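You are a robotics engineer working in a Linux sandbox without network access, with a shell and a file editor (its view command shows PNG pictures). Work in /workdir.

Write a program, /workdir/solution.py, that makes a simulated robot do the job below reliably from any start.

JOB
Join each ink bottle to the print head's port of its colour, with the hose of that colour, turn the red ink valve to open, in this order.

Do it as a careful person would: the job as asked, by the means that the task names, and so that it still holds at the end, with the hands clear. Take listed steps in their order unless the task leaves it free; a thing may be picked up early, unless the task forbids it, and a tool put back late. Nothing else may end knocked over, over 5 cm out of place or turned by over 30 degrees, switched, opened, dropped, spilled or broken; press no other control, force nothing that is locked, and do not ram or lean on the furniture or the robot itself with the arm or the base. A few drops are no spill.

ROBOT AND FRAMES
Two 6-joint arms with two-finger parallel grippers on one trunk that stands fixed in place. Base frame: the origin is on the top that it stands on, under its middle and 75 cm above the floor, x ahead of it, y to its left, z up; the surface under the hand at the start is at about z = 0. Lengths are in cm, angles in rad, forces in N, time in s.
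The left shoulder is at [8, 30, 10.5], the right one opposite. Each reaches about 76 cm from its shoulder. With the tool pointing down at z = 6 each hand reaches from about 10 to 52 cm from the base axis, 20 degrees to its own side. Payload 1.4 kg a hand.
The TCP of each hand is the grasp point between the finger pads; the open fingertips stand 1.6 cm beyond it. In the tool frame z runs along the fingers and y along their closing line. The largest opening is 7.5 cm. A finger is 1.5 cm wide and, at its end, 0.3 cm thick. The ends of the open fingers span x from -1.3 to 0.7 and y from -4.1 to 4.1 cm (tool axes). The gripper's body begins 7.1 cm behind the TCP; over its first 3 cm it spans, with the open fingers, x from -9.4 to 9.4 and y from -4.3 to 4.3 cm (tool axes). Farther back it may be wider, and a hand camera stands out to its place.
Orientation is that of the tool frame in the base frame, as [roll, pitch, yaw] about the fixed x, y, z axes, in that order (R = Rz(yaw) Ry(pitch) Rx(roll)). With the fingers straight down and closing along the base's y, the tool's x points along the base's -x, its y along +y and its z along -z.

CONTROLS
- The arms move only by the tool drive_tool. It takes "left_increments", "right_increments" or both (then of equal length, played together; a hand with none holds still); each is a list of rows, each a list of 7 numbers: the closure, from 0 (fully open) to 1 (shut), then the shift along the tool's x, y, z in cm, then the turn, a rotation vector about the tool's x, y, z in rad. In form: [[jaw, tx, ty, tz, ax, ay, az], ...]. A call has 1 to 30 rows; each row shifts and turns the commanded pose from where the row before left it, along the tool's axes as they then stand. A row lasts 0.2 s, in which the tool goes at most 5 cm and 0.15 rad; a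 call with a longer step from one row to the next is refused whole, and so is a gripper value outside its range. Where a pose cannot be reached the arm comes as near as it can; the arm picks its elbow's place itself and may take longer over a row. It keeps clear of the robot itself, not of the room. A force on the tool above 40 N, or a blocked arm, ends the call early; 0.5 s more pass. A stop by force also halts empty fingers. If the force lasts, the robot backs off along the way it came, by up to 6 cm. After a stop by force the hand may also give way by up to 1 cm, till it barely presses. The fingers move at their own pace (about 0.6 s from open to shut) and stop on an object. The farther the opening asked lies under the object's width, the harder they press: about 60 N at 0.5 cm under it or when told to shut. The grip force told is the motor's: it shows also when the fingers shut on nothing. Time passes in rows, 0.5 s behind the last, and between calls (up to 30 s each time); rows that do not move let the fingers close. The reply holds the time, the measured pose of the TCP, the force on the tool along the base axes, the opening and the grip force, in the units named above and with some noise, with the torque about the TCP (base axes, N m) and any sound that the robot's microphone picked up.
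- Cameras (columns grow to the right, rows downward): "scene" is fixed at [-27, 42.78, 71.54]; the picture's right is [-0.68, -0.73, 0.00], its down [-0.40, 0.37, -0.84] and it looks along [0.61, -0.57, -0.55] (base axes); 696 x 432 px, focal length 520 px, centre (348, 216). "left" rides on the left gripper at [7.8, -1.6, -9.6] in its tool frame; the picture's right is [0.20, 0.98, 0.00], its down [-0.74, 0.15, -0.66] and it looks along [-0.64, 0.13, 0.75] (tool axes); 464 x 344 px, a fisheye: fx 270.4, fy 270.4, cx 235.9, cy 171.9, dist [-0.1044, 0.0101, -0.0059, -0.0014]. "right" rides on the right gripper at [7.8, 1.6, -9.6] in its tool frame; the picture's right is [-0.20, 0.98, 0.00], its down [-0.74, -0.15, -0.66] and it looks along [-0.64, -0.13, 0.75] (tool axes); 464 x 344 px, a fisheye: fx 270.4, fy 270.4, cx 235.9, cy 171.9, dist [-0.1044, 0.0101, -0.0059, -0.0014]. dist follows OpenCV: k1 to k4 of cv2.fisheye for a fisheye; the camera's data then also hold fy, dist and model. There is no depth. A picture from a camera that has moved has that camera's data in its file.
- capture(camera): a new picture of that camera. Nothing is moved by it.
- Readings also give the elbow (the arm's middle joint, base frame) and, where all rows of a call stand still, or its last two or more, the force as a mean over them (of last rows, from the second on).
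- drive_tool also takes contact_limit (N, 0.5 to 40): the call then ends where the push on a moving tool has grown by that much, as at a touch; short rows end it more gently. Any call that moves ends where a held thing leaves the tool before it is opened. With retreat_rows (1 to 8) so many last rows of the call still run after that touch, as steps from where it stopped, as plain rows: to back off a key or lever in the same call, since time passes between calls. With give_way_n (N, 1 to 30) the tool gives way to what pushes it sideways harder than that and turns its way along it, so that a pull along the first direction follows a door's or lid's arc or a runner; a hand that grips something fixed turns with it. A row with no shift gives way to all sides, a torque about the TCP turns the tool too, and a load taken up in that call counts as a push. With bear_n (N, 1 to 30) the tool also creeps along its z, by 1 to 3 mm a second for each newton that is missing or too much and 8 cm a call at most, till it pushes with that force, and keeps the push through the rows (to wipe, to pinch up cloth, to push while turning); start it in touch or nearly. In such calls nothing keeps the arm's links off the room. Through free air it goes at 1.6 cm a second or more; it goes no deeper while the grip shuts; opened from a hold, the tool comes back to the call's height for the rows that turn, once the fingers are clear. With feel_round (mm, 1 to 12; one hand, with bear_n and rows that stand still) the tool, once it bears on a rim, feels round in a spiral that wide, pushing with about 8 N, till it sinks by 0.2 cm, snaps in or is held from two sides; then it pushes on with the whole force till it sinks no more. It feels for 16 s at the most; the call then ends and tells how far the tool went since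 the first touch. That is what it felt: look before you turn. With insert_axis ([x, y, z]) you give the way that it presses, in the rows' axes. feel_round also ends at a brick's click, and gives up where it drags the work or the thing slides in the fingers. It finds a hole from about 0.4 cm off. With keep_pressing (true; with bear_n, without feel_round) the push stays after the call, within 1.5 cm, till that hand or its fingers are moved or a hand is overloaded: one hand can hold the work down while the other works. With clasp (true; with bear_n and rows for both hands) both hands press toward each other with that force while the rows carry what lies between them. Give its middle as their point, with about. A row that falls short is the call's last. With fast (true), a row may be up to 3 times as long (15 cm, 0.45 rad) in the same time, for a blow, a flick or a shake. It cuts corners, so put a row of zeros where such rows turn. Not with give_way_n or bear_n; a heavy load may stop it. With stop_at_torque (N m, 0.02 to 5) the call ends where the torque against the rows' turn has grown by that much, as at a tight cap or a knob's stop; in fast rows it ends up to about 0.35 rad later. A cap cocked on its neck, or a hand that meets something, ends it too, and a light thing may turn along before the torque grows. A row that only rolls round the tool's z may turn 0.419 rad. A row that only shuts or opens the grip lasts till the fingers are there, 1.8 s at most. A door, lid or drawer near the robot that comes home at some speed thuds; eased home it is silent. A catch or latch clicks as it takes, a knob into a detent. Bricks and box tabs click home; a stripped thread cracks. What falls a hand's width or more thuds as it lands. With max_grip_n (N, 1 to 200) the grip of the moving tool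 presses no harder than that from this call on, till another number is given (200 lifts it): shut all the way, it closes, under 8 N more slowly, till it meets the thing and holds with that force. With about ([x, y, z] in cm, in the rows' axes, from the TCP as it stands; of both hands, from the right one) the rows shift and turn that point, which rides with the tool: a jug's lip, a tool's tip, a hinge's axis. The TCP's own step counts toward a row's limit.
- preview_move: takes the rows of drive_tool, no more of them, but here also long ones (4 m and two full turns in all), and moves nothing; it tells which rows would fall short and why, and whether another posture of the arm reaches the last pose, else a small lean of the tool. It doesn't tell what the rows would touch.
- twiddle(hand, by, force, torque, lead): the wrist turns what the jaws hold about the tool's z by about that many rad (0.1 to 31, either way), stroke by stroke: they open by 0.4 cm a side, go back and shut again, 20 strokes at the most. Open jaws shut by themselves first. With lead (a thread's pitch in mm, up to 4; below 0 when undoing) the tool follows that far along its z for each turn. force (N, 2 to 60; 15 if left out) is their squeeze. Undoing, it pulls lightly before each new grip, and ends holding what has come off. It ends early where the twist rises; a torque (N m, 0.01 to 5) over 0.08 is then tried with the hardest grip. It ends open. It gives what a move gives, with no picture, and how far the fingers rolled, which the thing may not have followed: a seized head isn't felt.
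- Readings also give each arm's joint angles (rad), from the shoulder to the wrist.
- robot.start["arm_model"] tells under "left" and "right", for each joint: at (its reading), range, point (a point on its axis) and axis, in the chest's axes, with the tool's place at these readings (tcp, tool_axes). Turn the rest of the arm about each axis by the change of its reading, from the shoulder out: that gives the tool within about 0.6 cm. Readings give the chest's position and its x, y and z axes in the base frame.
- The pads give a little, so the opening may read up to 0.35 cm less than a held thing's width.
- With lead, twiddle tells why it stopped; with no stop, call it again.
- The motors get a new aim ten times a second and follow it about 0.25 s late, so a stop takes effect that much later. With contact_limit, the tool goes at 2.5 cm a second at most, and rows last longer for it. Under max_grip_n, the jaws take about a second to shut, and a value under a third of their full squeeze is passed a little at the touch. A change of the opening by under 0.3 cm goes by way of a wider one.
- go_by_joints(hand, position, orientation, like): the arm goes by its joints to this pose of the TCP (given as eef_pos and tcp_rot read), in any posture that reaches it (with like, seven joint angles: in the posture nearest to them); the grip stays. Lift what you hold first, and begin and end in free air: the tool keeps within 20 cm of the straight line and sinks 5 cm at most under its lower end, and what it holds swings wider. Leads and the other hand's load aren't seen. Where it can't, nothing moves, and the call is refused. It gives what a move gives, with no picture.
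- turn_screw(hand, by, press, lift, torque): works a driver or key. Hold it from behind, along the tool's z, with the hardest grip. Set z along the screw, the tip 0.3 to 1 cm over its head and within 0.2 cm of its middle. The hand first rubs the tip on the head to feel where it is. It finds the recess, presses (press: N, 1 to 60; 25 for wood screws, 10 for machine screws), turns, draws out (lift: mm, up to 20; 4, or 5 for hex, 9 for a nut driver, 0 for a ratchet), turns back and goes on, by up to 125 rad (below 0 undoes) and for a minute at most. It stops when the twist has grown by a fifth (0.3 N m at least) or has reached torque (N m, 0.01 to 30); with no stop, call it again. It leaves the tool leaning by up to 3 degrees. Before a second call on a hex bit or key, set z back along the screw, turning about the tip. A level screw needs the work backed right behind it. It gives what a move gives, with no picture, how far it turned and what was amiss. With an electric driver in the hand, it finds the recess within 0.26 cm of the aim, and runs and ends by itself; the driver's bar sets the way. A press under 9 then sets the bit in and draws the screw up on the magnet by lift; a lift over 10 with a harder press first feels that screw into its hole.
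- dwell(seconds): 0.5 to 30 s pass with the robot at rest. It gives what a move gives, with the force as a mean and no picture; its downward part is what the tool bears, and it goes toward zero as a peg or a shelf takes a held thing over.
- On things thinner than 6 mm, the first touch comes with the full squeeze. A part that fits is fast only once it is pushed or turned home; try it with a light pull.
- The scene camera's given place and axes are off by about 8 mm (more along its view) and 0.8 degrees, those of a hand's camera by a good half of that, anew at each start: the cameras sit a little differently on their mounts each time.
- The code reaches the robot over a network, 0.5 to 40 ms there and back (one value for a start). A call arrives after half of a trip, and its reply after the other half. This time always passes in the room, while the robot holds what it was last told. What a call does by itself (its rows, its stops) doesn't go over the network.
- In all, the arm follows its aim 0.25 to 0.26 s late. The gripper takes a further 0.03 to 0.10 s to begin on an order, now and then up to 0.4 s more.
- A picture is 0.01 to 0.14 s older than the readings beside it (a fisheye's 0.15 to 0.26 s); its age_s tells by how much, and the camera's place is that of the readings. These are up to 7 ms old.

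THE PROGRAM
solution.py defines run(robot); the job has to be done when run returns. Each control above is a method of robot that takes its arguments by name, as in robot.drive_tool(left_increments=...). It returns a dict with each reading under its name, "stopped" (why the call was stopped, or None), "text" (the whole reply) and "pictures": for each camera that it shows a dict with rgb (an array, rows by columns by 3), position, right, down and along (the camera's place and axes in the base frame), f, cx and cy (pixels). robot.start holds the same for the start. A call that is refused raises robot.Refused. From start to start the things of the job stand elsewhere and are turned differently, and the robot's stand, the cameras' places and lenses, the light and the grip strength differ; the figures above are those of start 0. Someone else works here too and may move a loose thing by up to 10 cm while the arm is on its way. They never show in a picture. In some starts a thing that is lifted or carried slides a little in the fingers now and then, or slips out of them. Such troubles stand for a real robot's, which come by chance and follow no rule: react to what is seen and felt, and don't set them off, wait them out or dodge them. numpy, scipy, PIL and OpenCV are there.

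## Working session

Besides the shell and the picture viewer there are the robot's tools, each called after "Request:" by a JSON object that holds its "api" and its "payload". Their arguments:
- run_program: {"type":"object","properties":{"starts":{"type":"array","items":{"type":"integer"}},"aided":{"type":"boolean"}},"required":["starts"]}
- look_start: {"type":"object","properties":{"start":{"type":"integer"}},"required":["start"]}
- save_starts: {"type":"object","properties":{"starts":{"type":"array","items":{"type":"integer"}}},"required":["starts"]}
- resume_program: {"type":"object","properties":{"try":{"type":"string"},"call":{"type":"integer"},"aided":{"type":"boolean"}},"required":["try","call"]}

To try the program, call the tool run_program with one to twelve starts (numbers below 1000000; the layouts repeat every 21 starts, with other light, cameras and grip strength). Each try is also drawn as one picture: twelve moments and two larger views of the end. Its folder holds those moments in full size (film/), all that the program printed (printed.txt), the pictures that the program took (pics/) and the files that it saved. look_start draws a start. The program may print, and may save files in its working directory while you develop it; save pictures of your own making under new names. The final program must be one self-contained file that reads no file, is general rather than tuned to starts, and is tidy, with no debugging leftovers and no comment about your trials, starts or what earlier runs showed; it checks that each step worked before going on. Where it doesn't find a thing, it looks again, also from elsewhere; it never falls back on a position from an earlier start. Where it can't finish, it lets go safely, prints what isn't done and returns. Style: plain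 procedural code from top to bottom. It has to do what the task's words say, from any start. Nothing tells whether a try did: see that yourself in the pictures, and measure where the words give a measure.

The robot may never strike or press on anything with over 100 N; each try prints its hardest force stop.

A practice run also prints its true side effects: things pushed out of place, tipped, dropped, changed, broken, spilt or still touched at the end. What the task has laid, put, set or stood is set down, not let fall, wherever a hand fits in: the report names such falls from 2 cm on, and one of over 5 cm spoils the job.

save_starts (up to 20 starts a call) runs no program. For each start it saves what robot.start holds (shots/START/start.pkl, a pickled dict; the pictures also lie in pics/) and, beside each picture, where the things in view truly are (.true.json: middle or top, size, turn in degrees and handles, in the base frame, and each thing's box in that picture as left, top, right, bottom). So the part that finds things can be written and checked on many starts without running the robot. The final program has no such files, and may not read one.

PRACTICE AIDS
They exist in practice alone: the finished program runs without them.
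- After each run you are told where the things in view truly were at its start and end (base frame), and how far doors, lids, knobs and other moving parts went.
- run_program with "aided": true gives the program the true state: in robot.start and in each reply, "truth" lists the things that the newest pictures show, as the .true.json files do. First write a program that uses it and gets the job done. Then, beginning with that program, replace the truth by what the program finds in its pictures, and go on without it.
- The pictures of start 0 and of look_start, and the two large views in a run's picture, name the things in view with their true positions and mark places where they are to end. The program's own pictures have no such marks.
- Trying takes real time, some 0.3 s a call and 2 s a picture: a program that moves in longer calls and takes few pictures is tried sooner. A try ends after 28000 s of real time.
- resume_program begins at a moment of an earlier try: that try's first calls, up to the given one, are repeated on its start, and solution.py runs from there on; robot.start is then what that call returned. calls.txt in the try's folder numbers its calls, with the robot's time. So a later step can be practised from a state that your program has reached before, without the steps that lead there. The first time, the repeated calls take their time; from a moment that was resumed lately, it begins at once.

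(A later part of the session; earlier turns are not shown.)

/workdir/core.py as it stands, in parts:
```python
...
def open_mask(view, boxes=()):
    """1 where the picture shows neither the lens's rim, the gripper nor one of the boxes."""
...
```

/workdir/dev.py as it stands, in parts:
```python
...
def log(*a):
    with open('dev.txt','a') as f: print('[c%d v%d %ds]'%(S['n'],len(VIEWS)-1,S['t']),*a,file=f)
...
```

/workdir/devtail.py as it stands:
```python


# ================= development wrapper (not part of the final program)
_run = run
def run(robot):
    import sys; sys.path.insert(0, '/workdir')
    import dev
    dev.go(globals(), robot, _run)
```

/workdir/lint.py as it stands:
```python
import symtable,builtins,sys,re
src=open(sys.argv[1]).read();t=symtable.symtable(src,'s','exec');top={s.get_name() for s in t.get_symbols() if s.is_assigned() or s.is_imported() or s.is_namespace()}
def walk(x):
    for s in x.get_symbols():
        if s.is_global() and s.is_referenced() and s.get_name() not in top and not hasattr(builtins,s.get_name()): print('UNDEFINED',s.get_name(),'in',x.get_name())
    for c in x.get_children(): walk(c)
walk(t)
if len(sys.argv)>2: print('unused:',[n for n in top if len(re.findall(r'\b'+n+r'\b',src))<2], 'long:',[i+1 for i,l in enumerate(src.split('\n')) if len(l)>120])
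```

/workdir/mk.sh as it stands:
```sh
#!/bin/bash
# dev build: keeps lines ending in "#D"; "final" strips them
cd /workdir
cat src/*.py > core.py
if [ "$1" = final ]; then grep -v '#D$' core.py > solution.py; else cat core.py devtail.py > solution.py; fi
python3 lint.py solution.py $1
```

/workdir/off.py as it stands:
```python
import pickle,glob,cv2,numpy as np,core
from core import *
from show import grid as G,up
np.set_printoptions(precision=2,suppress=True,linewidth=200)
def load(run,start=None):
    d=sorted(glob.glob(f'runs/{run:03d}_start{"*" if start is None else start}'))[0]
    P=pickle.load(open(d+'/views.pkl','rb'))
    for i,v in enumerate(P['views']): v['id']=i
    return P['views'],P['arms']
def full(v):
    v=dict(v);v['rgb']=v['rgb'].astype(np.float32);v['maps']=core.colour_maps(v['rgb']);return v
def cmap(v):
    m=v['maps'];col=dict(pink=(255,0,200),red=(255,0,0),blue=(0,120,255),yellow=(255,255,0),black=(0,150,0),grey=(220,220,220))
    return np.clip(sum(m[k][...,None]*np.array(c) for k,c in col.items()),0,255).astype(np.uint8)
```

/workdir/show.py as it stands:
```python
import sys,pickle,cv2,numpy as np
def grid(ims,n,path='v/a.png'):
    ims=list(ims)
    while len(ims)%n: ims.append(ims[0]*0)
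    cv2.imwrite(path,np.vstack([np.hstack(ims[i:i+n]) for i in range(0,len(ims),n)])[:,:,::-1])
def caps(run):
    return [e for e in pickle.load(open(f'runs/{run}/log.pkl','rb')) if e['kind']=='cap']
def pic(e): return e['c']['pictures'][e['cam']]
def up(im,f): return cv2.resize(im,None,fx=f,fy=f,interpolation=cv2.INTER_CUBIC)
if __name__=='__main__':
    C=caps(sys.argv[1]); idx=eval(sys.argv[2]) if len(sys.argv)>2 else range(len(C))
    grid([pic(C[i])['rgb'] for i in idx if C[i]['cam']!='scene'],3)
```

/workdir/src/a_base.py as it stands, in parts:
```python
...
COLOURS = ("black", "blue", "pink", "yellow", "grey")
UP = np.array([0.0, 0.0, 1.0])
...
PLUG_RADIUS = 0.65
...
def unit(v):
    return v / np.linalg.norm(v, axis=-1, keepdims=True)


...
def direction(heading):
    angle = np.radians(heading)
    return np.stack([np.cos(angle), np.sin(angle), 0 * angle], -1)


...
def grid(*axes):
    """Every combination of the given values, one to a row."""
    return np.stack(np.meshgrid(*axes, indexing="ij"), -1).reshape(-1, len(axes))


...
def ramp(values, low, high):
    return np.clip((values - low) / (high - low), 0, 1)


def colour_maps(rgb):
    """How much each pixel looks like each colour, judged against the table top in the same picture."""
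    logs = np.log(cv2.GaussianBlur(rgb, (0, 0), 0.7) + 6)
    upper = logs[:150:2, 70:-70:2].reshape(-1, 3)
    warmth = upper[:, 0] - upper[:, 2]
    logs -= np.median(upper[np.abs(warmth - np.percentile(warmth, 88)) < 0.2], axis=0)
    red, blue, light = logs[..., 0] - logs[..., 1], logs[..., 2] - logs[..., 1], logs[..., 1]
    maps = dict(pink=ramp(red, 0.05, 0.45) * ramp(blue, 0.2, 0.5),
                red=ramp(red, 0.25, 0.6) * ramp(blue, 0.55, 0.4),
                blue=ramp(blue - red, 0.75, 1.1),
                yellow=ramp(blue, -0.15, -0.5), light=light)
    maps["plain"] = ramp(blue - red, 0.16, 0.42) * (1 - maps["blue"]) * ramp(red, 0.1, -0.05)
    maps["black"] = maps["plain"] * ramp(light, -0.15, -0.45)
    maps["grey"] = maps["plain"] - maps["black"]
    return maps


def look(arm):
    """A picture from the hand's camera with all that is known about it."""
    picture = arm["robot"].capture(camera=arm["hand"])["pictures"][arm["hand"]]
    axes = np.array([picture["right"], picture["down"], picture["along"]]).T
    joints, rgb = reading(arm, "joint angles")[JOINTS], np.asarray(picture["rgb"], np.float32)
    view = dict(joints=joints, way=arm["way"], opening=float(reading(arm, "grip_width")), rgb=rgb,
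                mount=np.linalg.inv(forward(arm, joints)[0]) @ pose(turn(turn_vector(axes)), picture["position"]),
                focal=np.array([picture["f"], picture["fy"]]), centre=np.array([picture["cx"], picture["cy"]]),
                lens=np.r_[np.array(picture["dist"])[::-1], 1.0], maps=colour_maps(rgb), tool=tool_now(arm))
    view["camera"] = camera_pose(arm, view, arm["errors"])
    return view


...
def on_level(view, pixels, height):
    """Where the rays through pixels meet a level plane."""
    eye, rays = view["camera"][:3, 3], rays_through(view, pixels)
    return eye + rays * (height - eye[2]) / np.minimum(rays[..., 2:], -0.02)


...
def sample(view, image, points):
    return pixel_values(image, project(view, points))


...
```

Request:
{"api": "run_program", "payload": {"starts": [3,7,10,13], "aided": true}}

```text
start 3: the program ran to its end; ended at 123 s after 80 calls; force stops 0; side effects: none; picture: runs/015_start3/film.png
truly, at the start (base frame, cm): yellow ink hose middle [18.2, -13.9, 0.3]; yellow hose plug middle [16.5, 13.8, 0.6], turned -177.0 degrees; yellow hose plug middle [20.1, -41.5, 0.6], turned 4.0 degrees; grey ink hose middle [12.2, -14.2, 0.3]; grey hose plug middle [10.8, 13.4, 0.6], turned -177.0 degrees; grey hose plug middle [13.8, -41.8, 0.6], turned 4.0 degrees; blue ink hose middle [37.6, -14.8, 0.4]; blue hose plug middle [34.4, 12.6, 0.6], turned 179.0 degrees; blue hose plug middle [43.4, -41.8, 0.6], turned 14.0 degrees; black ink hose middle [28.7, -17.1, 0.3]; black hose plug middle [27.0, 10.5, 0.6], turned -177.0 degrees; black hose plug middle [30.7, -44.7, 0.6], turned 4.0 degrees; pink ink hose middle [38.0, -20.9, 0.3]; pink hose plug middle [37.7, 6.6, 0.6], turned -176.0 degrees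; pink hose plug middle [39.7, -48.2, 0.6], turned 13.0 degrees; red ink valve middle [42.7, 10.5, 4.6], turned to 0.0 degrees (shut 0.0, open 90.0)
truly, at the end (base frame, cm): yellow ink hose middle [18.2, -13.9, 0.3]; yellow hose plug middle [16.5, 13.8, 0.6], turned -177.0 degrees; grey ink hose middle [12.2, -14.2, 0.3]; grey hose plug middle [10.8, 13.4, 0.6], turned -177.0 degrees; blue ink hose middle [37.6, -14.8, 0.4]; blue hose plug middle [34.4, 12.6, 0.6], turned 179.0 degrees; blue hose plug middle [43.4, -41.8, 0.6], turned 14.0 degrees; black ink hose middle [28.7, -17.1, 0.3]; black hose plug middle [27.0, 10.5, 0.6], turned -177.0 degrees; pink ink hose middle [38.0, -20.9, 0.3]; pink hose plug middle [37.7, 6.6, 0.6], turned -176.0 degrees; red ink valve middle [42.7, 10.5, 4.6], turned to 0.0 degrees (shut 0.0, open 90.0); long divider middle [32.0, 30.9, 2.8], turned 0.0 degrees; short divider middle [32.0, 27.3, 2.8], turned 0.0 degrees; short divider middle [32.0, 34.5, 2.8], turned 0.0 degrees; long divider middle [32.0, 23.7, 2.8], turned 0.0 degrees
truly, parts that move: red ink valve turns from 0 (shut) to 90 (open) degrees: 0 at the start, 0 to 0 on the way, 0 at the end

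start 7: the program crashed; ended at 92 s after 62 calls; force stops 0; side effects: none; picture: runs/015_start7/film.png
truly, at the start (base frame, cm): yellow ink hose middle [20.7, -9.9, 0.5]; yellow hose plug middle [15.2, 17.0, 0.6], turned 5.0 degrees; yellow hose plug middle [20.6, -36.7, 0.7], turned 175.0 degrees; grey ink hose middle [22.8, -26.6, 0.3]; grey hose plug middle [23.6, 1.1, 0.6], turned 179.0 degrees; grey hose plug middle [22.1, -54.3, 0.6], turned -1.0 degrees; blue ink hose middle [17.3, -16.2, 0.3]; blue hose plug middle [22.6, 10.3, 0.6], turned -178.0 degrees; blue hose plug middle [12.2, -42.9, 0.6], turned 0.0 degrees; black ink hose middle [29.1, -26.7, 0.3]; black hose plug middle [30.1, 1.0, 0.6], turned 178.0 degrees; black hose plug middle [28.4, -54.3, 0.6], turned -1.0 degrees; pink ink hose middle [34.5, -13.8, 0.3]; pink hose plug middle [32.9, 13.9, 0.6], turned -177.0 degrees; pink hose plug middle [36.2, -41.4, 0.6], turned 4.0 degrees; red ink valve middle [42.7, 10.5, 4.6], turned to 0.0 degrees (shut 0.0, open 90.0)
truly, at the end (base frame, cm): yellow ink hose middle [20.7, -9.9, 0.5]; yellow hose plug middle [15.2, 17.0, 0.6], turned 5.0 degrees; yellow hose plug middle [20.6, -36.7, 0.7], turned 175.0 degrees; grey ink hose middle [22.8, -26.6, 0.3]; grey hose plug middle [23.6, 1.1, 0.6], turned 179.0 degrees; grey hose plug middle [22.1, -54.3, 0.6], turned -1.0 degrees; blue ink hose middle [17.3, -16.2, 0.3]; blue hose plug middle [22.6, 10.3, 0.6], turned -178.0 degrees; blue hose plug middle [12.2, -42.9, 0.6], turned 0.0 degrees; black ink hose middle [29.1, -26.7, 0.3]; black hose plug middle [30.1, 1.0, 0.6], turned 178.0 degrees; black hose plug middle [28.4, -54.3, 0.6], turned -1.0 degrees; pink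 ink hose middle [34.5, -13.8, 0.3]; pink hose plug middle [32.9, 13.9, 0.6], turned -177.0 degrees; pink hose plug middle [36.2, -41.4, 0.6], turned 4.0 degrees; red ink valve middle [42.7, 10.5, 4.6], turned to 0.0 degrees (shut 0.0, open 90.0)
truly, parts that move: red ink valve turns from 0 (shut) to 90 (open) degrees: 0 at the start, 0 to 0 on the way, 0 at the end
Traceback (most recent call last):
  File "solution.py", line 582, in run
    dev.go(globals(), robot, _run)
    ~~~~~~^^^^^^^^^^^^^^^^^^^^^^^^
  File "/workdir/dev.py", line 30, in go
    try: run(Wrap(robot))
         ~~~^^^^^^^^^^^^^
  File "solution.py", line 571, in run
    travel(arm, goal); look(arm)
    ~~~~~~^^^^^^^^^^^
  File "solution.py", line 305, in travel
    follow(arm, path, rest=2)
    ~~~~~~^^^^^^^^^^^^^^^^^^^
  File "solution.py", line 217, in follow
    send(arm, aims + aims[-1:] * rest)
    ~~~~^^^^^^^^^^^^^^^^^^^^^^^^^^^^^^
  File "solution.py", line 187, in send
    raise Trouble(arm["reply"]["stopped"] or "a pose was out of reach")
<run_path>.Trouble: a pose was out of reach

start 10: the program ran to its end; ended at 124 s after 80 calls; force stops 0; side effects: none; picture: runs/015_start10/film.png
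truly, at the start (base frame, cm): yellow ink hose middle [16.9, -20.3, 0.3]; yellow hose plug middle [16.8, 7.3, 0.6], turned -176.0 degrees; yellow hose plug middle [16.3, -48.0, 0.6], turned -1.0 degrees; grey ink hose middle [27.8, -10.9, 0.4]; grey hose plug middle [33.3, 15.8, 0.6], turned -3.0 degrees; grey hose plug middle [21.2, -37.5, 0.6], turned 175.0 degrees; blue ink hose middle [32.2, -21.5, 0.7]; blue hose plug middle [23.8, -1.2, 0.7], turned -110.0 degrees; blue hose plug middle [22.0, -45.0, 0.6], turned -36.0 degrees; black ink hose middle [23.0, -11.2, 0.3]; black hose plug middle [16.7, 15.7, 0.6], turned 15.0 degrees; black hose plug middle [29.9, -37.9, 0.6], turned -172.0 degrees; pink ink hose middle [36.7, -23.5, 0.3]; pink hose plug middle [35.7, 4.2, 0.6], turned -179.0 degrees; pink hose plug middle [37.8, -51.2, 0.6], turned 3.0 degrees; red ink valve middle [42.7, 10.5, 4.6], turned to 0.0 degrees (shut 0.0, open 90.0)
truly, at the end (base frame, cm): yellow ink hose middle [16.9, -20.3, 0.3]; yellow hose plug middle [16.8, 7.3, 0.6], turned -176.0 degrees; grey ink hose middle [27.8, -10.9, 0.4]; grey hose plug middle [33.3, 15.8, 0.6], turned -3.0 degrees; blue ink hose middle [32.2, -21.5, 0.7]; blue hose plug middle [23.8, -1.2, 0.7], turned -110.0 degrees; black ink hose middle [23.0, -11.2, 0.3]; black hose plug middle [16.7, 15.7, 0.6], turned 15.0 degrees; black hose plug middle [29.9, -37.9, 0.6], turned -172.0 degrees; pink ink hose middle [36.7, -23.5, 0.3]; pink hose plug middle [35.7, 4.2, 0.6], turned -179.0 degrees; pink hose plug middle [37.8, -51.2, 0.6], turned 3.0 degrees; red ink valve middle [42.7, 10.5, 4.6], turned to 0.0 degrees (shut 0.0, open 90.0); long divider middle [32.0, 30.9, 2.8], turned 0.0 degrees;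 short divider middle [32.0, 27.3, 2.8], turned 0.0 degrees; short divider middle [32.0, 34.5, 2.8], turned 0.0 degrees
truly, parts that move: red ink valve turns from 0 (shut) to 90 (open) degrees: 0 at the start, 0 to 0 on the way, 0 at the end

start 13: the program ran to its end; ended at 122 s after 82 calls; force stops 0; side effects: none; picture: runs/015_start13/film.png
truly, at the start (base frame, cm): yellow ink hose middle [19.6, -15.2, 0.3]; yellow hose plug middle [23.0, 12.2, 0.6], turned 173.0 degrees; yellow hose plug middle [16.5, -42.7, 0.6], turned -6.0 degrees; grey ink hose middle [26.2, -29.2, 0.4]; grey hose plug middle [36.7, -4.0, 0.7], turned 148.0 degrees; grey hose plug middle [21.3, -56.3, 0.6], turned -9.0 degrees; blue ink hose middle [33.8, -30.7, 0.4]; blue hose plug middle [38.7, -3.6, 0.6], turned -9.0 degrees; blue hose plug middle [30.2, -58.0, 0.6], turned 174.0 degrees; black ink hose middle [29.0, -14.5, 0.3]; black hose plug middle [27.8, 13.1, 0.6], turned 2.0 degrees; black hose plug middle [30.1, -42.1, 0.6], turned -179.0 degrees; pink ink hose middle [35.4, -23.1, 0.3]; pink hose plug middle [35.8, 4.6, 0.6], turned 175.0 degrees; pink hose plug middle [35.1, -50.7, 0.6], turned -6.0 degrees; red ink valve middle [42.7, 10.5, 4.6], turned to 0.0 degrees (shut 0.0, open 90.0)
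truly, at the end (base frame, cm): yellow ink hose middle [19.6, -15.2, 0.3]; yellow hose plug middle [23.0, 12.2, 0.6], turned 173.0 degrees; yellow hose plug middle [16.5, -42.7, 0.6], turned -6.0 degrees; grey ink hose middle [26.2, -29.2, 0.4]; grey hose plug middle [36.7, -4.0, 0.7], turned 148.0 degrees; grey hose plug middle [21.3, -56.3, 0.6], turned -9.0 degrees; blue ink hose middle [33.8, -30.7, 0.4]; blue hose plug middle [38.7, -3.6, 0.6], turned -9.0 degrees; blue hose plug middle [30.2, -58.0, 0.6], turned 174.0 degrees; black ink hose middle [29.0, -14.5, 0.3]; black hose plug middle [27.8, 13.1, 0.6], turned 2.0 degrees; pink ink hose middle [35.4, -23.1, 0.3]; pink hose plug middle [35.8, 4.6, 0.6], turned 175.0 degrees; pink hose plug middle [35.1, -50.7, 0.6], turned -6.0 degrees; red ink valve middle [42.7, 10.5, 4.6], turned to 0.0 degrees (shut 0.0, open 90.0); long divider middle [32.0, 23.7, 2.8], turned 0.0 degrees
truly, parts that move: red ink valve turns from 0 (shut) to 90 (open) degrees: 0 at the start, 0 to 0 on the way, 0 at the end
```

```bash
cd /workdir && tail -n 20 runs/015*/dev.txt | cut -c1-420
```

```text
==> runs/015_start10/dev.txt <==
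[c17 v7 21s] cal [-0.    0.16 -0.23 -4.   -0.74  1.33  0.13] [ 0.26 -0.28  0.07 -0.18] [ 46.7  -38.44  -0.4   46.93  -8.4   -0.16] tips [-0.16 -0.05 -0.05 -0.09  0.19  0.14] rms 0.29 max 0.76 n 9
[c31 v14 43s] cal [ 0.    0.25 -0.39 -4.05 -1.05  1.1   0.15] [ 0.16 -0.26  0.07 -0.26] [ 46.85 -38.3   -0.11  46.94  -8.18   0.18] tips [-0.53  0.07  0.35 -0.17  0.19  0.18] rms 0.32 max 1.17 n 18
[c45 v21 66s] cal [ 0.    0.98  0.19 -4.84 -1.19  1.1   0.11] [ 0.79 -0.25  0.1  -0.3 ] [ 46.77 -38.2   -0.18  46.76  -8.1    0.11] tips [-0.77  0.24  0.54 -0.22  0.18  0.24] rms 0.51 max 1.59 n 29
[c74 v35 117s] skip {'colour': 'grey', 'at': array([35.06, 16.15,  0.6 ]), 'heading': np.float64(87.00655148853347), 'tilt': 90}
[c78 v37 124s] [[-0.33 -0.59 -0.29 -0.95 -0.49 -0.39]
 [ 0.29  0.69  0.69  0.13  0.6   0.33]]
[c79 v37 124s] {'stopped': None, 'text': "right hand would fall short: row 1 (row 1: the arm would meet the robot's body; short by 12.4 cm and 0.0 rad; no clear posture reaches the last pose from here; it does with the tool turned by [-0.192, 0.157, 0.07] rad about the base axes)", 'right hand would fall short': "row 1 (row 1: the arm would meet the robot's body; short by 12.4 cm and 0.0 rad; no clear posture reaches
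[c80 v37 124s] {'stopped': None, 'text': 'every row is in reach', 'every row is in reach': '', 'truth': [{'name': 'yellow ink hose', 'centre': [16.9, -20.3, 0.3], 'corners': [[17.0, 5.3, 0.6], [16.4, -45.9, 0.6], [16.4, -45.9, 0.6], [17.0, 5.3, 0.6]], 'top_z': 0.6}, {'name': 'yellow hose plug', 'centre': [16.8, 7.3, 0.6], 'size': [1.3, 1.3, 4.6], 'yaw': -176.0, 'tilt': 90, 'foot_top_z': [-0.1, 1.4]}, {'name': 'yellow
[c80 v37 124s] real 181 cpu 4

==> runs/015_start13/dev.txt <==
[c17 v7 23s] cal [ 0.   -0.13  0.06  1.77 -0.96 -5.65  0.23] [0.01 0.56 0.45 0.04] [ 44.34 -38.49   0.41  44.17  -8.48   0.35] tips [ 0.12 -0.13  0.29 -0.71 -0.37  0.82] rms 0.19 max 0.50 n 8
[c31 v14 44s] cal [-0.    0.48 -0.44  1.99 -1.1  -5.73  0.22] [-0.1   0.64  0.33 -0.08] [ 44.34 -38.53   0.38  44.19  -8.51   0.08] tips [-0.4   0.06  0.97 -0.93 -0.38  0.84] rms 0.25 max 1.00 n 17
[c45 v21 66s] cal [-0.    0.59 -0.03  1.54 -1.17 -5.79  0.18] [ 0.09  0.64  0.35 -0.13] [ 44.27 -38.47   0.41  44.11  -8.46   0.12] tips [-0.58  0.12  1.24 -0.89 -0.3   0.89] rms 0.31 max 0.82 n 29
[c80 v38 122s] [[-0.46 -0.95  0.   -0.57 -0.29 -0.22]
 [ 0.27  0.39  0.75  0.    0.38  0.31]]
[c81 v38 122s] {'stopped': None, 'text': 'right hand would fall short: row 1 (row 1: the arm would meet the other arm; short by 16.2 cm and 0.0 rad; another posture of the arm reaches the last pose)', 'right hand would fall short': 'row 1 (row 1: the arm would meet the other arm; short by 16.2 cm and 0.0 rad; another posture of the arm reaches the last pose)', 'truth': [{'name': 'yellow ink hose', 'centre': [19.6, -1
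[c82 v38 122s] {'stopped': None, 'text': 'every row is in reach', 'every row is in reach': '', 'truth': [{'name': 'yellow ink hose', 'centre': [19.6, -15.2, 0.3], 'corners': [[16.7, -40.7, 0.6], [16.7, -40.7, 0.6], [22.7, 10.2, 0.6], [22.7, 10.2, 0.6]], 'top_z': 0.6}, {'name': 'yellow hose plug', 'centre': [23.0, 12.2, 0.6], 'size': [1.3, 1.3, 4.6], 'yaw': 173.0, 'tilt': 90, 'foot_top_z': [-0.1, 1.4]}, {'name': 'yell
[c82 v38 122s] real 179 cpu 6

==> runs/015_start3/dev.txt <==
[c17 v7 22s] cal [-0.    0.37  0.16  3.49  0.23 -2.15  0.24] [ 0.06 -0.11  0.35  0.47] [ 43.55 -38.81  -0.45  43.73  -8.79  -0.59] tips [-0.42 -0.37 -0.01 -0.38  0.41  0.77] rms 0.31 max 0.80 n 9
[c31 v14 43s] cal [-0.    0.78  0.11  3.54 -0.04 -2.3   0.23] [ 0.11 -0.09  0.23  0.37] [ 43.49 -38.68  -0.22  43.6   -8.71  -0.64] tips [-0.89 -0.16  0.4  -0.62  0.33  0.77] rms 0.34 max 1.00 n 18
[c45 v21 66s] cal [ 0.    0.84  0.38  3.29 -0.05 -2.33  0.19] [ 0.26 -0.14  0.25  0.33] [ 43.42 -38.61  -0.01  43.49  -8.62  -0.39] tips [-1.11 -0.06  0.54 -0.61  0.37  0.82] rms 0.37 max 0.97 n 29
[c61 v29 89s] skip {'colour': 'blue', 'at': array([ 41.81, -41.91,   0.6 ]), 'heading': np.float64(103.86144291256001), 'tilt': 90}
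[c78 v37 122s] [[-0.28 -1.1  -0.15 -0.74 -0.3  -0.12]
 [ 0.57  0.34  0.87  0.14  0.36  0.5 ]]
[c79 v37 122s] {'stopped': None, 'text': "right hand would fall short: row 1 (row 1: the arm would meet the robot's body; short by 22.0 cm and 0.0 rad; no clear posture reaches the last pose from here; it does with the tool turned by [0.0, 0.227, 0.14] rad about the base axes)", 'right hand would fall short': "row 1 (row 1: the arm would meet the robot's body; short by 22.0 cm and 0.0 rad; no clear posture reaches th
[c80 v37 122s] {'stopped': None, 'text': 'every row is in reach', 'every row is in reach': '', 'truth': [{'name': 'yellow ink hose', 'centre': [18.2, -13.9, 0.3], 'corners': [[16.7, 11.7, 0.6], [19.9, -39.4, 0.6], [19.9, -39.4, 0.6], [16.7, 11.7, 0.6]], 'top_z': 0.6}, {'name': 'yellow hose plug', 'centre': [16.5, 13.8, 0.6], 'size': [1.3, 1.3, 4.6], 'yaw': -177.0, 'tilt': 90, 'foot_top_z': [-0.1, 1.4]}, {'name': 'yel
[c80 v37 122s] real 179 cpu 5

==> runs/015_start7/dev.txt <==
[c17 v7 22s] cal [ 0.    0.83  0.19  3.42 -0.83  4.02  0.23] [ 0.34 -0.02  1.11 -0.14] [ 43.49 -38.17  -0.24  43.6   -8.15  -0.26] tips [-0.08  0.25  0.46 -0.08 -0.36 -0.09] rms 0.33 max 0.82 n 9
[c31 v14 44s] cal [-0.    1.1   0.4   3.06 -0.97  4.05  0.22] [ 0.41 -0.02  1.07 -0.29] [ 43.46 -38.08  -0.18  43.51  -8.08  -0.29] tips [-0.8   0.59  0.99 -0.32 -0.41 -0.01] rms 0.32 max 0.99 n 18
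[c45 v21 66s] cal [-0.    1.42  0.52  2.85 -0.99  4.01  0.19] [ 0.59 -0.04  1.08 -0.34] [ 43.38 -38.04  -0.07  43.42  -8.04  -0.32] tips [-1.03  0.75  1.23 -0.23 -0.36  0.12] rms 0.40 max 1.05 n 29
[c62 v29 92s] reply ["right hand out of reach, approached as far as the arm can: row 10 (row 10: the arm would meet the robot's body; short by 0.3 cm and 0.0 rad)"]
[c62 v29 92s] real 139 cpu 5
```

```bash
cd /workdir && cat > t1.py <<'EOF'
from off import *
V,A=load(15,13)
V=[full(V[i]) for i in (22,23,26,27,29,31,34,36)]
G([x for v in V for x in (v['rgb'].astype(np.uint8),(cmap(v)*(.4+.6*open_mask(v,v['boxes']))[...,None]).astype(np.uint8))],4)
EOF
python3 t1.py
```

```text
(no output)
```

View /workdir/v/a.png

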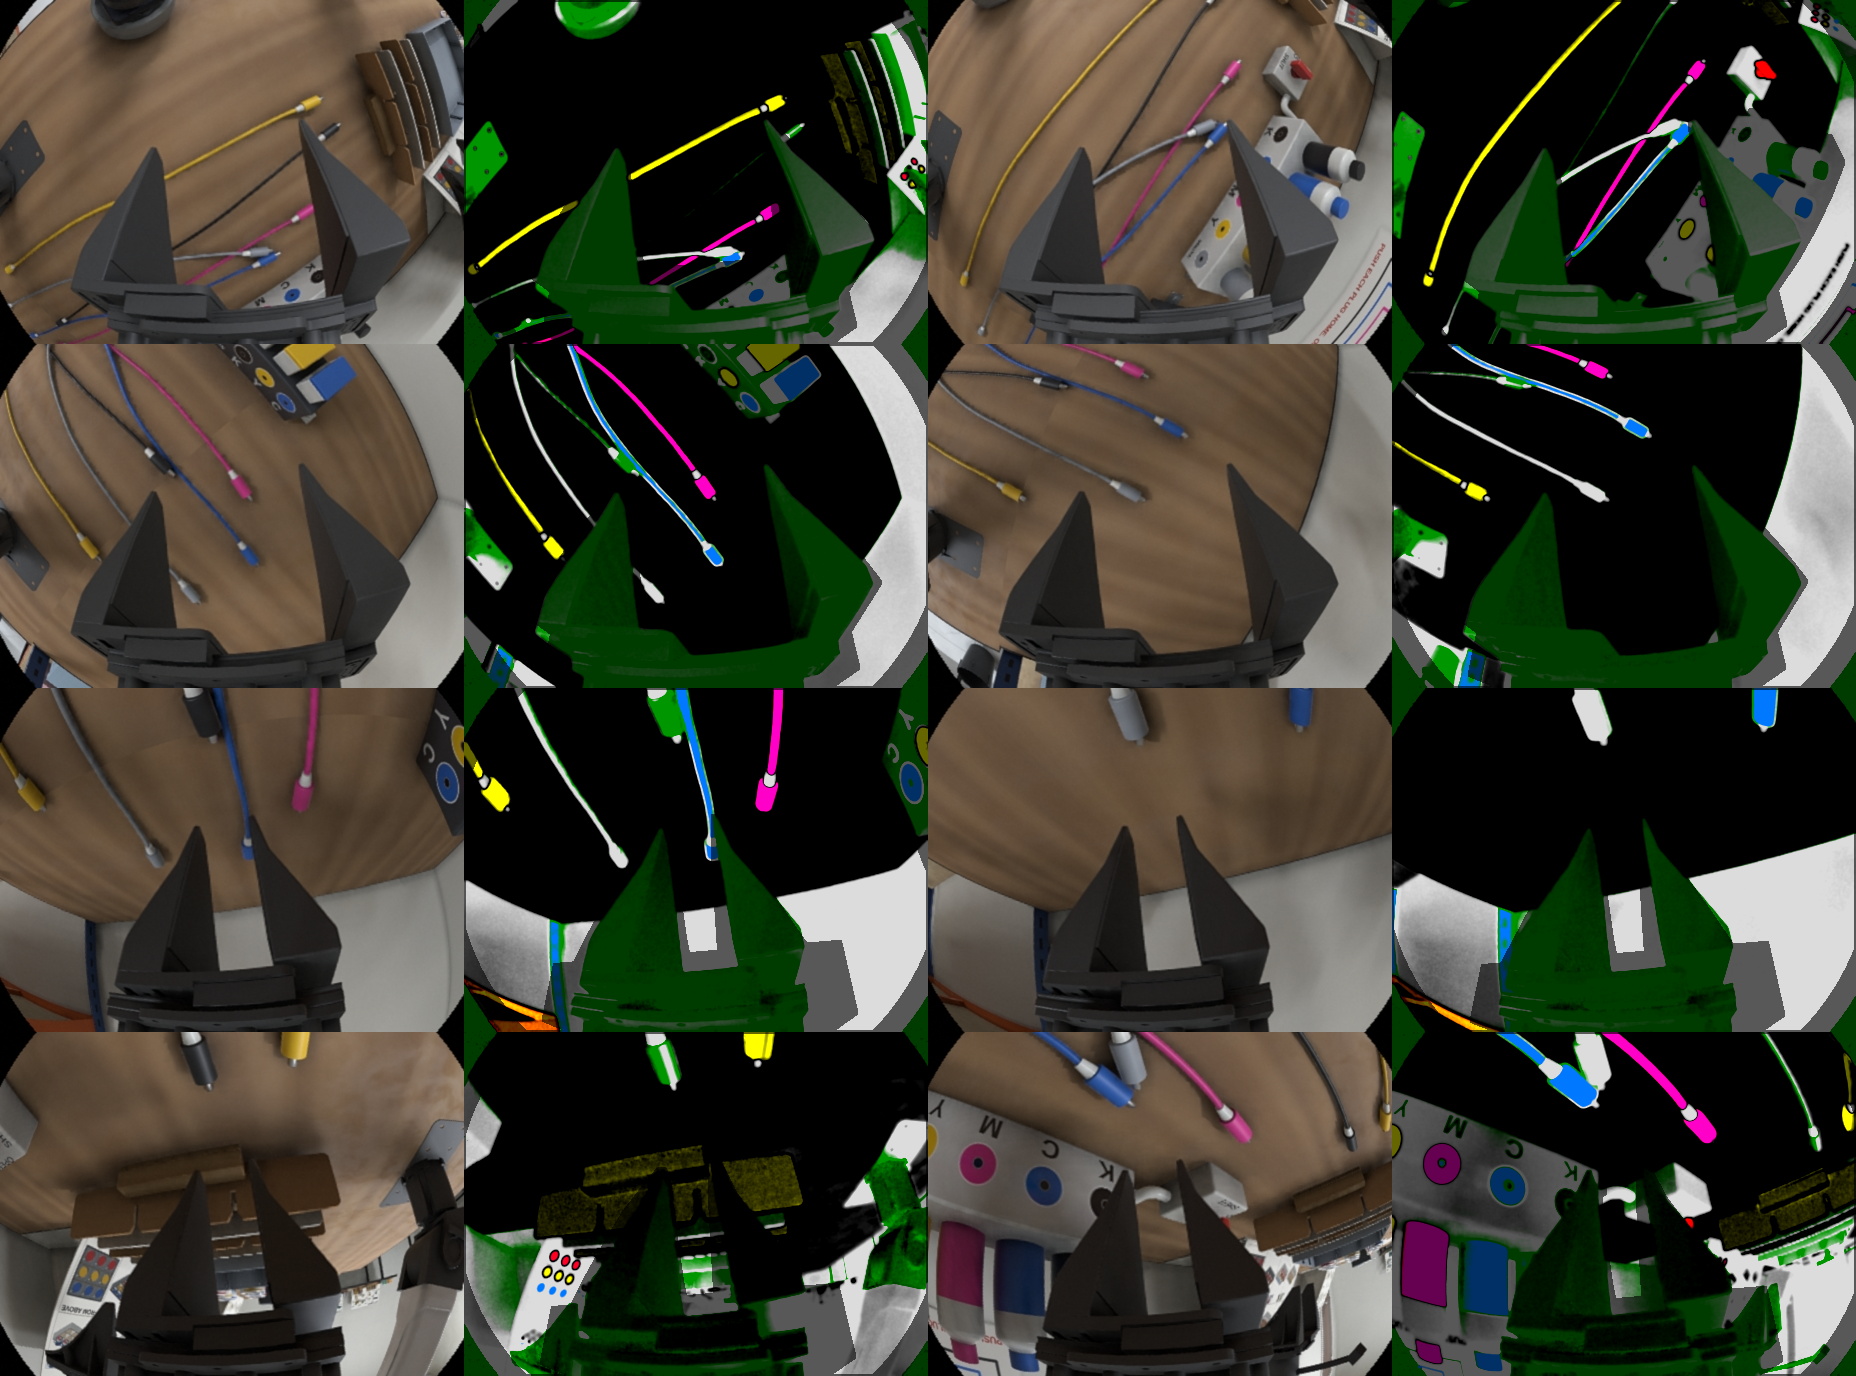

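```bash
cd /workdir && python3 - <<'EOF'
s=open('src/a_base.py').read()
a=s.index('def colour_maps');b=s.index('def look(')
s=s[:a]+'''def colour_maps(rgb):
    """How much each pixel looks like each colour, judged against the table top around it."""
    logs = np.log(cv2.GaussianBlur(rgb, (0, 0), 0.7) + 6)
    upper = logs[:150:2, 70:-70:2].reshape(-1, 3)
    warmth = upper[:, 0] - upper[:, 2]
    logs -= np.median(upper[np.abs(warmth - np.percentile(warmth, 88)) < 0.2], axis=0)
    table = (np.ptp(logs, axis=2) < 0.16) & (np.abs(logs[..., 1]) < 0.55)
    local = cv2.GaussianBlur(np.dstack([logs * table[..., None], table]), (0, 0), 14)
    logs -= local[..., :3] / (local[..., 3:] + 0.03)
    red, blue, light = logs[..., 0] - logs[..., 1], logs[..., 2] - logs[..., 1], logs[..., 1]
    maps = dict(pink=ramp(red, 0.05, 0.45) * ramp(blue, 0.2, 0.5),
                red=ramp(red, 0.25, 0.6) * ramp(blue, 0.55, 0.4),
                blue=ramp(blue - red, 0.7, 1.05),
                yellow=ramp(blue, -0.15, -0.5) * ramp(light, -0.4, -0.1), light=light)
    maps["plain"] = ramp(blue - red - 0.5 * np.minimum(light + 0.25, 0), 0.16, 0.42) \\
        * (1 - maps["blue"]) * ramp(red, 0.15, 0.03)
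    maps["black"] = maps["plain"] * ramp(light, -0.15, -0.45)
    maps["grey"] = maps["plain"] - maps["black"]
    return maps


'''+s[b:]
open('src/a_base.py','w').write(s)
EOF
cat > src/c_plugs.py <<'EOF'
# ---------------------------------------------------------------- plugs on the table

def plug_signs(view, tint, middles, headings):
    """How well each sign of a plug shows, for plugs supposed at middles with these headings."""
    axes, sights = direction(headings), unit(view["camera"][:3, 3] - middles)
    sides = unit(np.cross(sights, axes))
    frames = np.stack([axes, sides, np.cross(axes, sides)], 1)
    facing = np.sign((axes * sights).sum(1))[:, None, None]

    def seen(name, along, across, radius=0.0, flip=1):
        points = grid(along, across, [0.0])
        points = points + np.sqrt(np.maximum(radius ** 2 - points[:, 1:2] ** 2, 0)) * UP * flip
        return sample(view, view["maps"][name], middles[:, None] + points @ frames)

    body = np.linspace(-1.1, 1.1, 6), [-0.5, -0.25, 0, 0.25, 0.5], PLUG_RADIUS
    collar = [-1.6, -1.85, -2.1], [-0.15, 0.15], 0.4
    signs = dict(body=seen(tint, *body).mean(1), light=np.median(seen("light", *body), axis=1),
                 flanks=seen(tint, body[0], [-0.85, 0.85]).mean(1),
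                 front=seen(tint, [1.55, 1.8], [-0.5, 0.5], PLUG_RADIUS, -facing).mean(1),
                 hose=seen(tint, [-2.7, -3.1, -3.5, -3.9], [0]).mean(1),
                 verges=seen(tint, [-2.6, -3.1, -3.6], [-0.6, 0.6]).mean(1))
    whiteness = seen("light", *collar) - np.maximum(signs["light"][:, None], -0.1) * (tint == "plain")
    signs["collar"] = (seen("plain", *collar) * ramp(whiteness, -0.05, 0.25)).mean(1)
    signs["score"] = 0.45 * signs["body"] + 0.3 * signs["collar"] + 0.25 * signs["hose"] \
        - 0.3 * signs["flanks"] - 0.1 * signs["front"] - 0.15 * signs["verges"]
    return signs


def find_plugs(view, boxes, height=PLUG_RADIUS):
    """The plugs that lie level at this height in a view."""
    shown, plugs = open_mask(view, boxes), []
    for tint in ("pink", "blue", "yellow", "plain"):
        depth = cv2.distanceTransform((view["maps"][tint] * shown > 0.45).astype(np.uint8), cv2.DIST_L2, 5)
        rows, columns = np.nonzero((depth > 2) & (depth == cv2.dilate(depth, np.ones((5, 5)))))
        spots = on_level(view, np.c_[columns, rows], height)
        ranges = np.linalg.norm(spots - view["camera"][:3, 3], axis=1)
        radii, tried = depth[rows, columns] * ranges / view["focal"][0], []
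        for spot in spots[(radii > 0.42) & (radii < 1.6) & (ranges < 1.8 * view["camera"][2, 3])]:
            if any(np.linalg.norm(spot - other) < 0.7 for other in tried):
                continue
            tried.append(spot)
            best = np.r_[spot, 0]
            for step, turns in ((0.4, np.arange(0, 360, 10)), (0.15, np.arange(-12, 13, 4)), (0.06, np.arange(-3, 4))):
                trials = best + grid(*[step * np.arange(-2, 3)] * 2, [0], turns)
                signs = plug_signs(view, tint, trials[:, :3], trials[:, 3])
                best = trials[signs["score"].argmax()]
            plug = {name: values[signs["score"].argmax()] for name, values in signs.items()}
            outline = best[:3] + grid([-2.5, 0, 1.3], [-0.3, 0.3]) @ direction(best[3] + np.array([0, 90]))
            if plug["score"] > 0.5 and plug["body"] > 0.55 and sample(view, shown, outline).mean() > 0.8:
                plug.update(at=best[:3], heading=best[3], range=np.linalg.norm(best[:3] - view["camera"][:3, 3]),
                            colour=tint if tint != "plain" else "black" if plug["light"] < -0.3 else "grey")
                plugs.append(plug)
    plugs.sort(key=lambda plug: -plug["score"])
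    return [plug for rank, plug in enumerate(plugs)
            if all(np.linalg.norm(plug["at"] - other["at"]) > 1.0 for other in plugs[:rank])]


EOF
./mk.sh; cat > evalp.py <<'EOF'
from off import *
import dev,time,sys,os
R=[];F=[];M=[]
def ev(run,s,first=22):
    V,A=load(run,s)
    for v in V[first:]:
        if v['opening']<2: continue
        v=full(v);T=dev.plugs(v['truth'],v['boards']);P=find_plugs(v,v['boxes']);sh=open_mask(v,v['boxes'])
        for p in P:
            t=min(T,key=lambda t:np.linalg.norm(t['at']-p['at']),default=None)
            if t is None or np.linalg.norm((t['at']-p['at'])[:2])>1.2 or t['colour']!=p['colour']: F.append((s,v['id'],p));continue
            t['hit']=1;d=p['at']-t['at'];R.append(dict(p,s=s,id=v['id'],da=d@direction(p['heading']),dl=d@direction(p['heading']+90),dh=(p['heading']-t['heading']+90)%180-90,d=d))
        for t in T:
            o=t['at']+grid([-2.5,0,2.5],[-.3,.3])@direction(t['heading']+np.array([0,90]))
            if 'hit' not in t and t['at'][2]<2 and sample(v,sh,o).min()>.9 and np.linalg.norm(t['at']-v['camera'][:3,3])<1.7*v['camera'][2,3]: M.append((s,v['id'],t['colour'],t['at']))
if __name__=='__main__':
    for s in (3,7,10,13): ev(15,s)
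    for c in COLOURS:
        r=[x for x in R if x['colour']==c];print(c,len(r),*['%s %s'%(k,np.percentile([x[k] for x in r],[0,50,100])) for k in('score','body','collar','hose','light','da','dl','dh')])
    for s,i,p in F: print('FALSE',s,i,p['colour'],p['at'],*['%s %.2f'%(k,p[k]) for k in('score','body','collar','hose','flanks','light')])
    print('MISS',M)
EOF
time python3 evalp.py
```

```text
black 20 score [0.72 0.95 1.  ] body [0.68 0.97 1.  ] collar [0.46 0.99 1.  ] hose [0.28 0.99 1.  ] light [-1.09 -0.6  -0.34] da [-0.45  0.22  0.91] dl [-0.24  0.08  0.37] dh [-6.01 -0.11  2.7 ]
blue 25 score [0.72 0.97 1.  ] body [0.89 0.97 1.  ] collar [0.61 0.99 1.  ] hose [0.25 0.99 1.  ] light [-0.33 -0.09  0.06] da [-0.17  0.23  0.76] dl [-0.51  0.04  0.4 ] dh [-6.01 -0.92  1.99]
pink 18 score [0.56 0.99 1.  ] body [0.96 1.   1.  ] collar [0.37 1.   1.  ] hose [0. 1. 1.] light [-0.42 -0.33 -0.13] da [-0.24  0.15  0.43] dl [-0.1   0.05  0.26] dh [-2.3  -0.15  0.99]
yellow 28 score [0.65 0.86 0.99] body [0.6  0.97 1.  ] collar [0.35 0.81 0.98] hose [0.6  0.96 1.  ] light [0.19 0.45 0.55] da [-0.2   0.25  0.6 ] dl [-0.6  -0.06  0.64] dh [-18.92  -2.15   4.14]
grey 28 score [0.75 0.93 0.99] body [0.9  0.98 1.  ] collar [0.8  0.99 1.  ] hose [0.81 1.   1.  ] light [-0.12  0.26  0.42] da [-0.03  0.29  0.69] dl [-0.34 -0.03  0.35] dh [-3.92  0.11  1.99]
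FALSE 3 22 yellow [ 18.08 -36.26   0.65] score 0.52 body 0.62 collar 0.00 hose 1.00 flanks 0.00 light -0.03
FALSE 3 22 yellow [ 17.93 -34.87   0.65] score 0.51 body 0.62 collar 0.00 hose 1.00 flanks 0.00 light -0.02
FALSE 3 23 grey [ 11.98 -39.66   0.65] score 0.73 body 0.71 collar 0.97 hose 1.00 flanks 0.06 light -0.10
FALSE 3 23 grey [45.01  9.05  0.65] score 0.57 body 0.71 collar 0.99 hose 1.00 flanks 0.67 light 0.15
FALSE 3 23 grey [39.13 12.01  0.65] score 0.55 body 0.84 collar 1.00 hose 0.89 flanks 0.72 light 0.33
FALSE 3 23 black [41.74 31.46  0.65] score 0.50 body 0.55 collar 0.87 hose 0.49 flanks 0.32 light -0.34
FALSE 3 26 grey [-11.43 -49.05   0.65] score 0.67 body 0.79 collar 1.00 hose 1.00 flanks 0.41 light -0.19
FALSE 3 27 grey [  1.75 -38.44   0.65] score 0.55 body 0.84 collar 0.49 hose 1.00 flanks 0.47 light -0.04
FALSE 3 27 black [-21.02 -44.9    0.65] score 0.53 body 0.58 collar 1.00 hose 1.00 flanks 0.40 light -0.78
FALSE 3 28 grey [  1.62 -38.34   0.65] score 0.51 body 0.86 collar 0.22 hose 1.00 flanks 0.40 light -0.11
FALSE 3 35 black [ 7.38 22.3   0.65] score 0.50 body 0.97 collar 0.00 hose 0.98 flanks 0.34 light -0.35
FALSE 3 36 black [42.83  7.5   0.65] score 0.65 body 0.72 collar 0.93 hose 1.00 flanks 0.36 light -0.38
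FALSE 3 36 grey [41.72 13.26  0.65] score 0.63 body 0.80 collar 0.99 hose 1.00 flanks 0.43 light -0.09
FALSE 3 36 grey [39.26 13.53  0.65] score 0.62 body 0.89 collar 0.66 hose 0.97 flanks 0.44 light 0.38
FALSE 3 36 grey [44.49  8.22  0.65] score 0.60 body 0.85 collar 0.94 hose 0.91 flanks 0.46 light -0.07
FALSE 3 36 grey [44.42 12.39  0.65] score 0.55 body 0.76 collar 0.86 hose 0.96 flanks 0.53 light 0.04
FALSE 7 22 grey [22.05 -0.19  0.65] score 0.82 body 0.80 collar 0.98 hose 0.97 flanks 0.04 light 0.19
FALSE 7 23 grey [21.91 -0.65  0.65] score 0.72 body 0.74 collar 0.97 hose 1.00 flanks 0.04 light -0.06
FALSE 7 23 black [21.83 -1.76  0.65] score 0.71 body 0.66 collar 0.94 hose 1.00 flanks 0.02 light -0.35
FALSE 7 23 black [ 10.57 -39.68   0.65] score 0.69 body 0.70 collar 0.90 hose 0.71 flanks 0.11 light -0.36
FALSE 7 23 grey [38.7   9.26  0.65] score 0.62 body 0.80 collar 1.00 hose 1.00 flanks 0.47 light 0.29
FALSE 7 24 black [ 10.36 -39.7    0.65] score 0.68 body 0.66 collar 0.79 hose 0.70 flanks 0.04 light -0.41
FALSE 7 25 grey [ 19.96 -35.26   0.65] score 0.53 body 0.56 collar 0.32 hose 0.96 flanks 0.17 light -0.22
FALSE 7 27 grey [-11.9  -44.15   0.65] score 0.69 body 0.70 collar 0.94 hose 0.94 flanks 0.17 light -0.11
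FALSE 7 27 blue [-13.62 -47.18   0.65] score 0.51 body 0.88 collar 0.00 hose 0.99 flanks 0.20 light -1.00
FALSE 7 27 grey [  1.32 -37.99   0.65] score 0.51 body 0.85 collar 0.27 hose 1.00 flanks 0.46 light -0.12
FALSE 10 22 grey [ 25.81 -42.07   0.65] score 0.76 body 0.74 collar 0.84 hose 0.97 flanks 0.06 light -0.30
FALSE 10 22 black [ 9.81 26.74  0.65] score 0.55 body 0.99 collar 0.00 hose 1.00 flanks 0.15 light -0.85
FALSE 10 22 yellow [ 18.37 -42.17   0.65] score 0.51 body 0.60 collar 0.00 hose 1.00 flanks 0.00 light 0.07
FALSE 10 23 grey [ 25.66 -42.23   0.65] score 0.64 body 0.59 collar 0.66 hose 0.73 flanks 0.01 light -0.17
FALSE 10 23 grey [42.11  9.41  0.65] score 0.63 body 0.92 collar 0.98 hose 1.00 flanks 0.61 light 0.30
FALSE 10 23 grey [44.36 11.22  0.65] score 0.52 body 0.94 collar 0.92 hose 0.93 flanks 1.00 light 0.39
FALSE 10 24 grey [ 25.57 -19.74   0.65] score 0.71 body 0.58 collar 0.91 hose 0.94 flanks 0.17 light -0.13
FALSE 10 25 grey [ 25.56 -20.25   0.65] score 0.62 body 0.68 collar 0.50 hose 1.00 flanks 0.19 light -0.27
FALSE 10 26 grey [ 25.86 -18.87   0.65] score 0.57 body 0.63 collar 0.44 hose 0.91 flanks 0.24 light -0.19
FALSE 10 26 black [ 25.58 -20.15   0.65] score 0.54 body 0.64 collar 0.39 hose 0.92 flanks 0.16 light -0.31
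FALSE 10 26 blue [ -9.13 -47.75   0.65] score 0.50 body 0.89 collar 0.00 hose 0.98 flanks 0.21 light -1.08
FALSE 10 27 black [-10.02 -45.7    0.65] score 0.60 body 0.58 collar 1.00 hose 0.99 flanks 0.40 light -1.20
FALSE 10 27 blue [ -8.42 -47.49   0.65] score 0.52 body 0.91 collar 0.00 hose 1.00 flanks 0.25 light -1.30
FALSE 10 28 grey [ -7.28 -74.45   0.65] score 0.59 body 0.93 collar 0.63 hose 1.00 flanks 0.50 light 0.63
FALSE 10 36 grey [47.15  6.25  0.65] score 0.60 body 0.71 collar 1.00 hose 0.99 flanks 0.67 light -0.16
FALSE 10 36 grey [45.86 13.23  0.65] score 0.55 body 0.87 collar 0.96 hose 0.99 flanks 0.54 light 0.14
FALSE 13 22 grey [34.61 -5.57  0.65] score 0.75 body 0.68 collar 1.00 hose 0.99 flanks 0.08 light 0.19
FALSE 13 22 black [ 29.87 -38.85   0.65] score 0.75 body 0.83 collar 0.99 hose 0.99 flanks 0.22 light -0.36
FALSE 13 22 grey [31.1  32.97  0.65] score 0.64 body 0.69 collar 0.92 hose 0.94 flanks 0.25 light 0.02
FALSE 13 22 grey [38.75 32.85  0.65] score 0.60 body 0.62 collar 0.79 hose 0.87 flanks 0.18 light 0.04
FALSE 13 22 grey [25.75 33.04  0.65] score 0.55 body 0.62 collar 0.78 hose 0.88 flanks 0.27 light 0.03
FALSE 13 22 grey [28.95 32.65  0.65] score 0.55 body 0.66 collar 0.89 hose 0.88 flanks 0.38 light -0.01
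FALSE 13 23 grey [ 21.27 -53.62   0.65] score 0.75 body 0.73 collar 1.00 hose 1.00 flanks 0.04 light 0.12
FALSE 13 23 grey [ 28.91 -14.51   0.65] score 0.73 body 0.62 collar 0.90 hose 1.00 flanks 0.14 light -0.20
FALSE 13 23 grey [36.96 -4.93  0.65] score 0.54 body 0.74 collar 1.00 hose 0.00 flanks 0.30 light -0.22
FALSE 13 24 grey [ 28.46 -15.3    0.65] score 0.69 body 0.64 collar 0.81 hose 0.99 flanks 0.12 light -0.10
FALSE 13 24 black [ 27.78 -18.01   0.65] score 0.68 body 0.87 collar 0.64 hose 0.99 flanks 0.16 light -0.46
FALSE 13 24 black [36.99 -5.05  0.65] score 0.57 body 0.82 collar 0.99 hose 0.00 flanks 0.31 light -0.51
FALSE 13 25 black [ 27.85 -18.23   0.65] score 0.65 body 0.83 collar 0.43 hose 0.99 flanks 0.16 light -0.50
FALSE 13 26 grey [ 21.24 -54.11   0.65] score 0.68 body 0.60 collar 0.95 hose 0.96 flanks 0.06 light 0.10
FALSE 13 26 grey [-12.14 -49.35   0.65] score 0.64 body 0.98 collar 1.00 hose 1.00 flanks 0.63 light -0.14
FALSE 13 27 grey [-10.3  -45.3    0.65] score 0.62 body 0.69 collar 0.82 hose 0.91 flanks 0.11 light -0.24
FALSE 13 27 black [  7.59 -36.47   0.65] score 0.51 body 1.00 collar 0.73 hose 1.00 flanks 0.87 light -0.44
FALSE 13 27 grey [  2.83 -38.73   0.65] score 0.51 body 0.84 collar 0.29 hose 1.00 flanks 0.46 light -0.11
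FALSE 13 34 grey [41.21 14.01  0.65] score 0.69 body 0.91 collar 1.00 hose 0.99 flanks 0.44 light 0.19
FALSE 13 36 grey [37.09 -4.87  0.65] score 0.53 body 0.62 collar 1.00 hose 0.00 flanks 0.18 light -0.12
MISS []
real	0m10.240s
user	0m10.222s
sys	0m0.180s
```

```bash
cd /workdir && sed -i 's/, light=light)$/, light=light)\n    maps.update(r=red, b=blue) #D/' src/a_base.py && ./mk.sh && cat > t1.py <<'EOF'
from evalp import *
ims=[];S={}
for s in (3,7,10,13):
    R.clear();ev(15,s);V,A=load(15,s)
    for p in R:
        v=full(V[p['id']]);ax=direction(p['heading']+np.array([0,90]))
        for n,t in (('body',[-.8,-.4,0,.4,.8]),('collar',[-1.7,-1.9])):
            P=p['at']+grid(t,[-.15,0,.15])@ax+[0,0,.45]
            S.setdefault((n,p['colour']),[]).append([np.median(sample(v,v['maps'][k],P)) for k in('r','b','light')])
        e=unit(v['camera'][:3,3]-p['at'])
        if abs(e@ax[0])<.22 and len(ims)<24:
            sd=unit(np.cross(e,ax[0]));g=p['at']+np.arange(-4,3,.025)[None,:,None]*ax[0]+np.arange(-1.5,1.5,.025)[:,None,None]*sd
            im=sample(v,v['rgb'],g).astype(np.uint8)
            for t in(-2.3,-1.3,1.3,2.3): im[:25,int((t+4)*40)]=[0,255,0]
            for u in(-.65,.65): im[int((u+1.5)*40),-20:]=[0,255,0]
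            cv2.putText(im,'%d %.0f %.2f'%(s,p['range'],p['da']),(2,114),0,.5,(255,255,255));ims.append(im)
for k,x in sorted(S.items()):
    x=np.array(x);print(k,*[np.percentile(y,[0,10,50,90,100]) for y in(x[:,0],x[:,1]-x[:,0],x[:,2])])
G(ims,6)
EOF
python3 t1.py
```

```text
('body', 'black') [-0.23 -0.22 -0.2  -0.18 -0.15] [0.37 0.4  0.47 0.51 0.58] [-0.72 -0.67 -0.53 -0.3  -0.11]
('body', 'blue') [-0.77 -0.76 -0.64 -0.59 -0.45] [1.07 1.32 1.42 1.58 1.62] [-0.21 -0.15 -0.05  0.07  0.11]
('body', 'grey') [-0.26 -0.25 -0.24 -0.22 -0.21] [0.49 0.5  0.53 0.56 0.58] [0.06 0.13 0.34 0.43 0.45]
('body', 'pink') [0.6  0.68 0.82 0.88 0.9 ] [0.07 0.09 0.11 0.14 0.16] [-0.46 -0.43 -0.34 -0.15 -0.06]
('body', 'yellow') [-0.09 -0.03 -0.01  0.    0.01] [-1.1  -0.95 -0.79 -0.6  -0.13] [0.24 0.41 0.55 0.61 0.63]
('collar', 'black') [-0.23 -0.22 -0.21 -0.19 -0.18] [0.35 0.41 0.44 0.48 0.53] [0.17 0.43 0.67 0.71 0.76]
('collar', 'blue') [-0.24 -0.23 -0.21 -0.19 -0.17] [0.35 0.4  0.45 0.52 0.56] [0.33 0.45 0.67 0.81 0.86]
('collar', 'grey') [-0.24 -0.22 -0.21 -0.2  -0.19] [0.43 0.43 0.45 0.5  0.53] [0.3  0.48 0.66 0.78 0.82]
('collar', 'pink') [-0.23 -0.22 -0.21 -0.15 -0.03] [0.25 0.4  0.46 0.48 0.49] [0.17 0.61 0.74 0.79 0.81]
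('collar', 'yellow') [-0.22 -0.21 -0.19 -0.17 -0.13] [0.27 0.33 0.41 0.46 0.47] [0.34 0.51 0.65 0.71 0.74]
```

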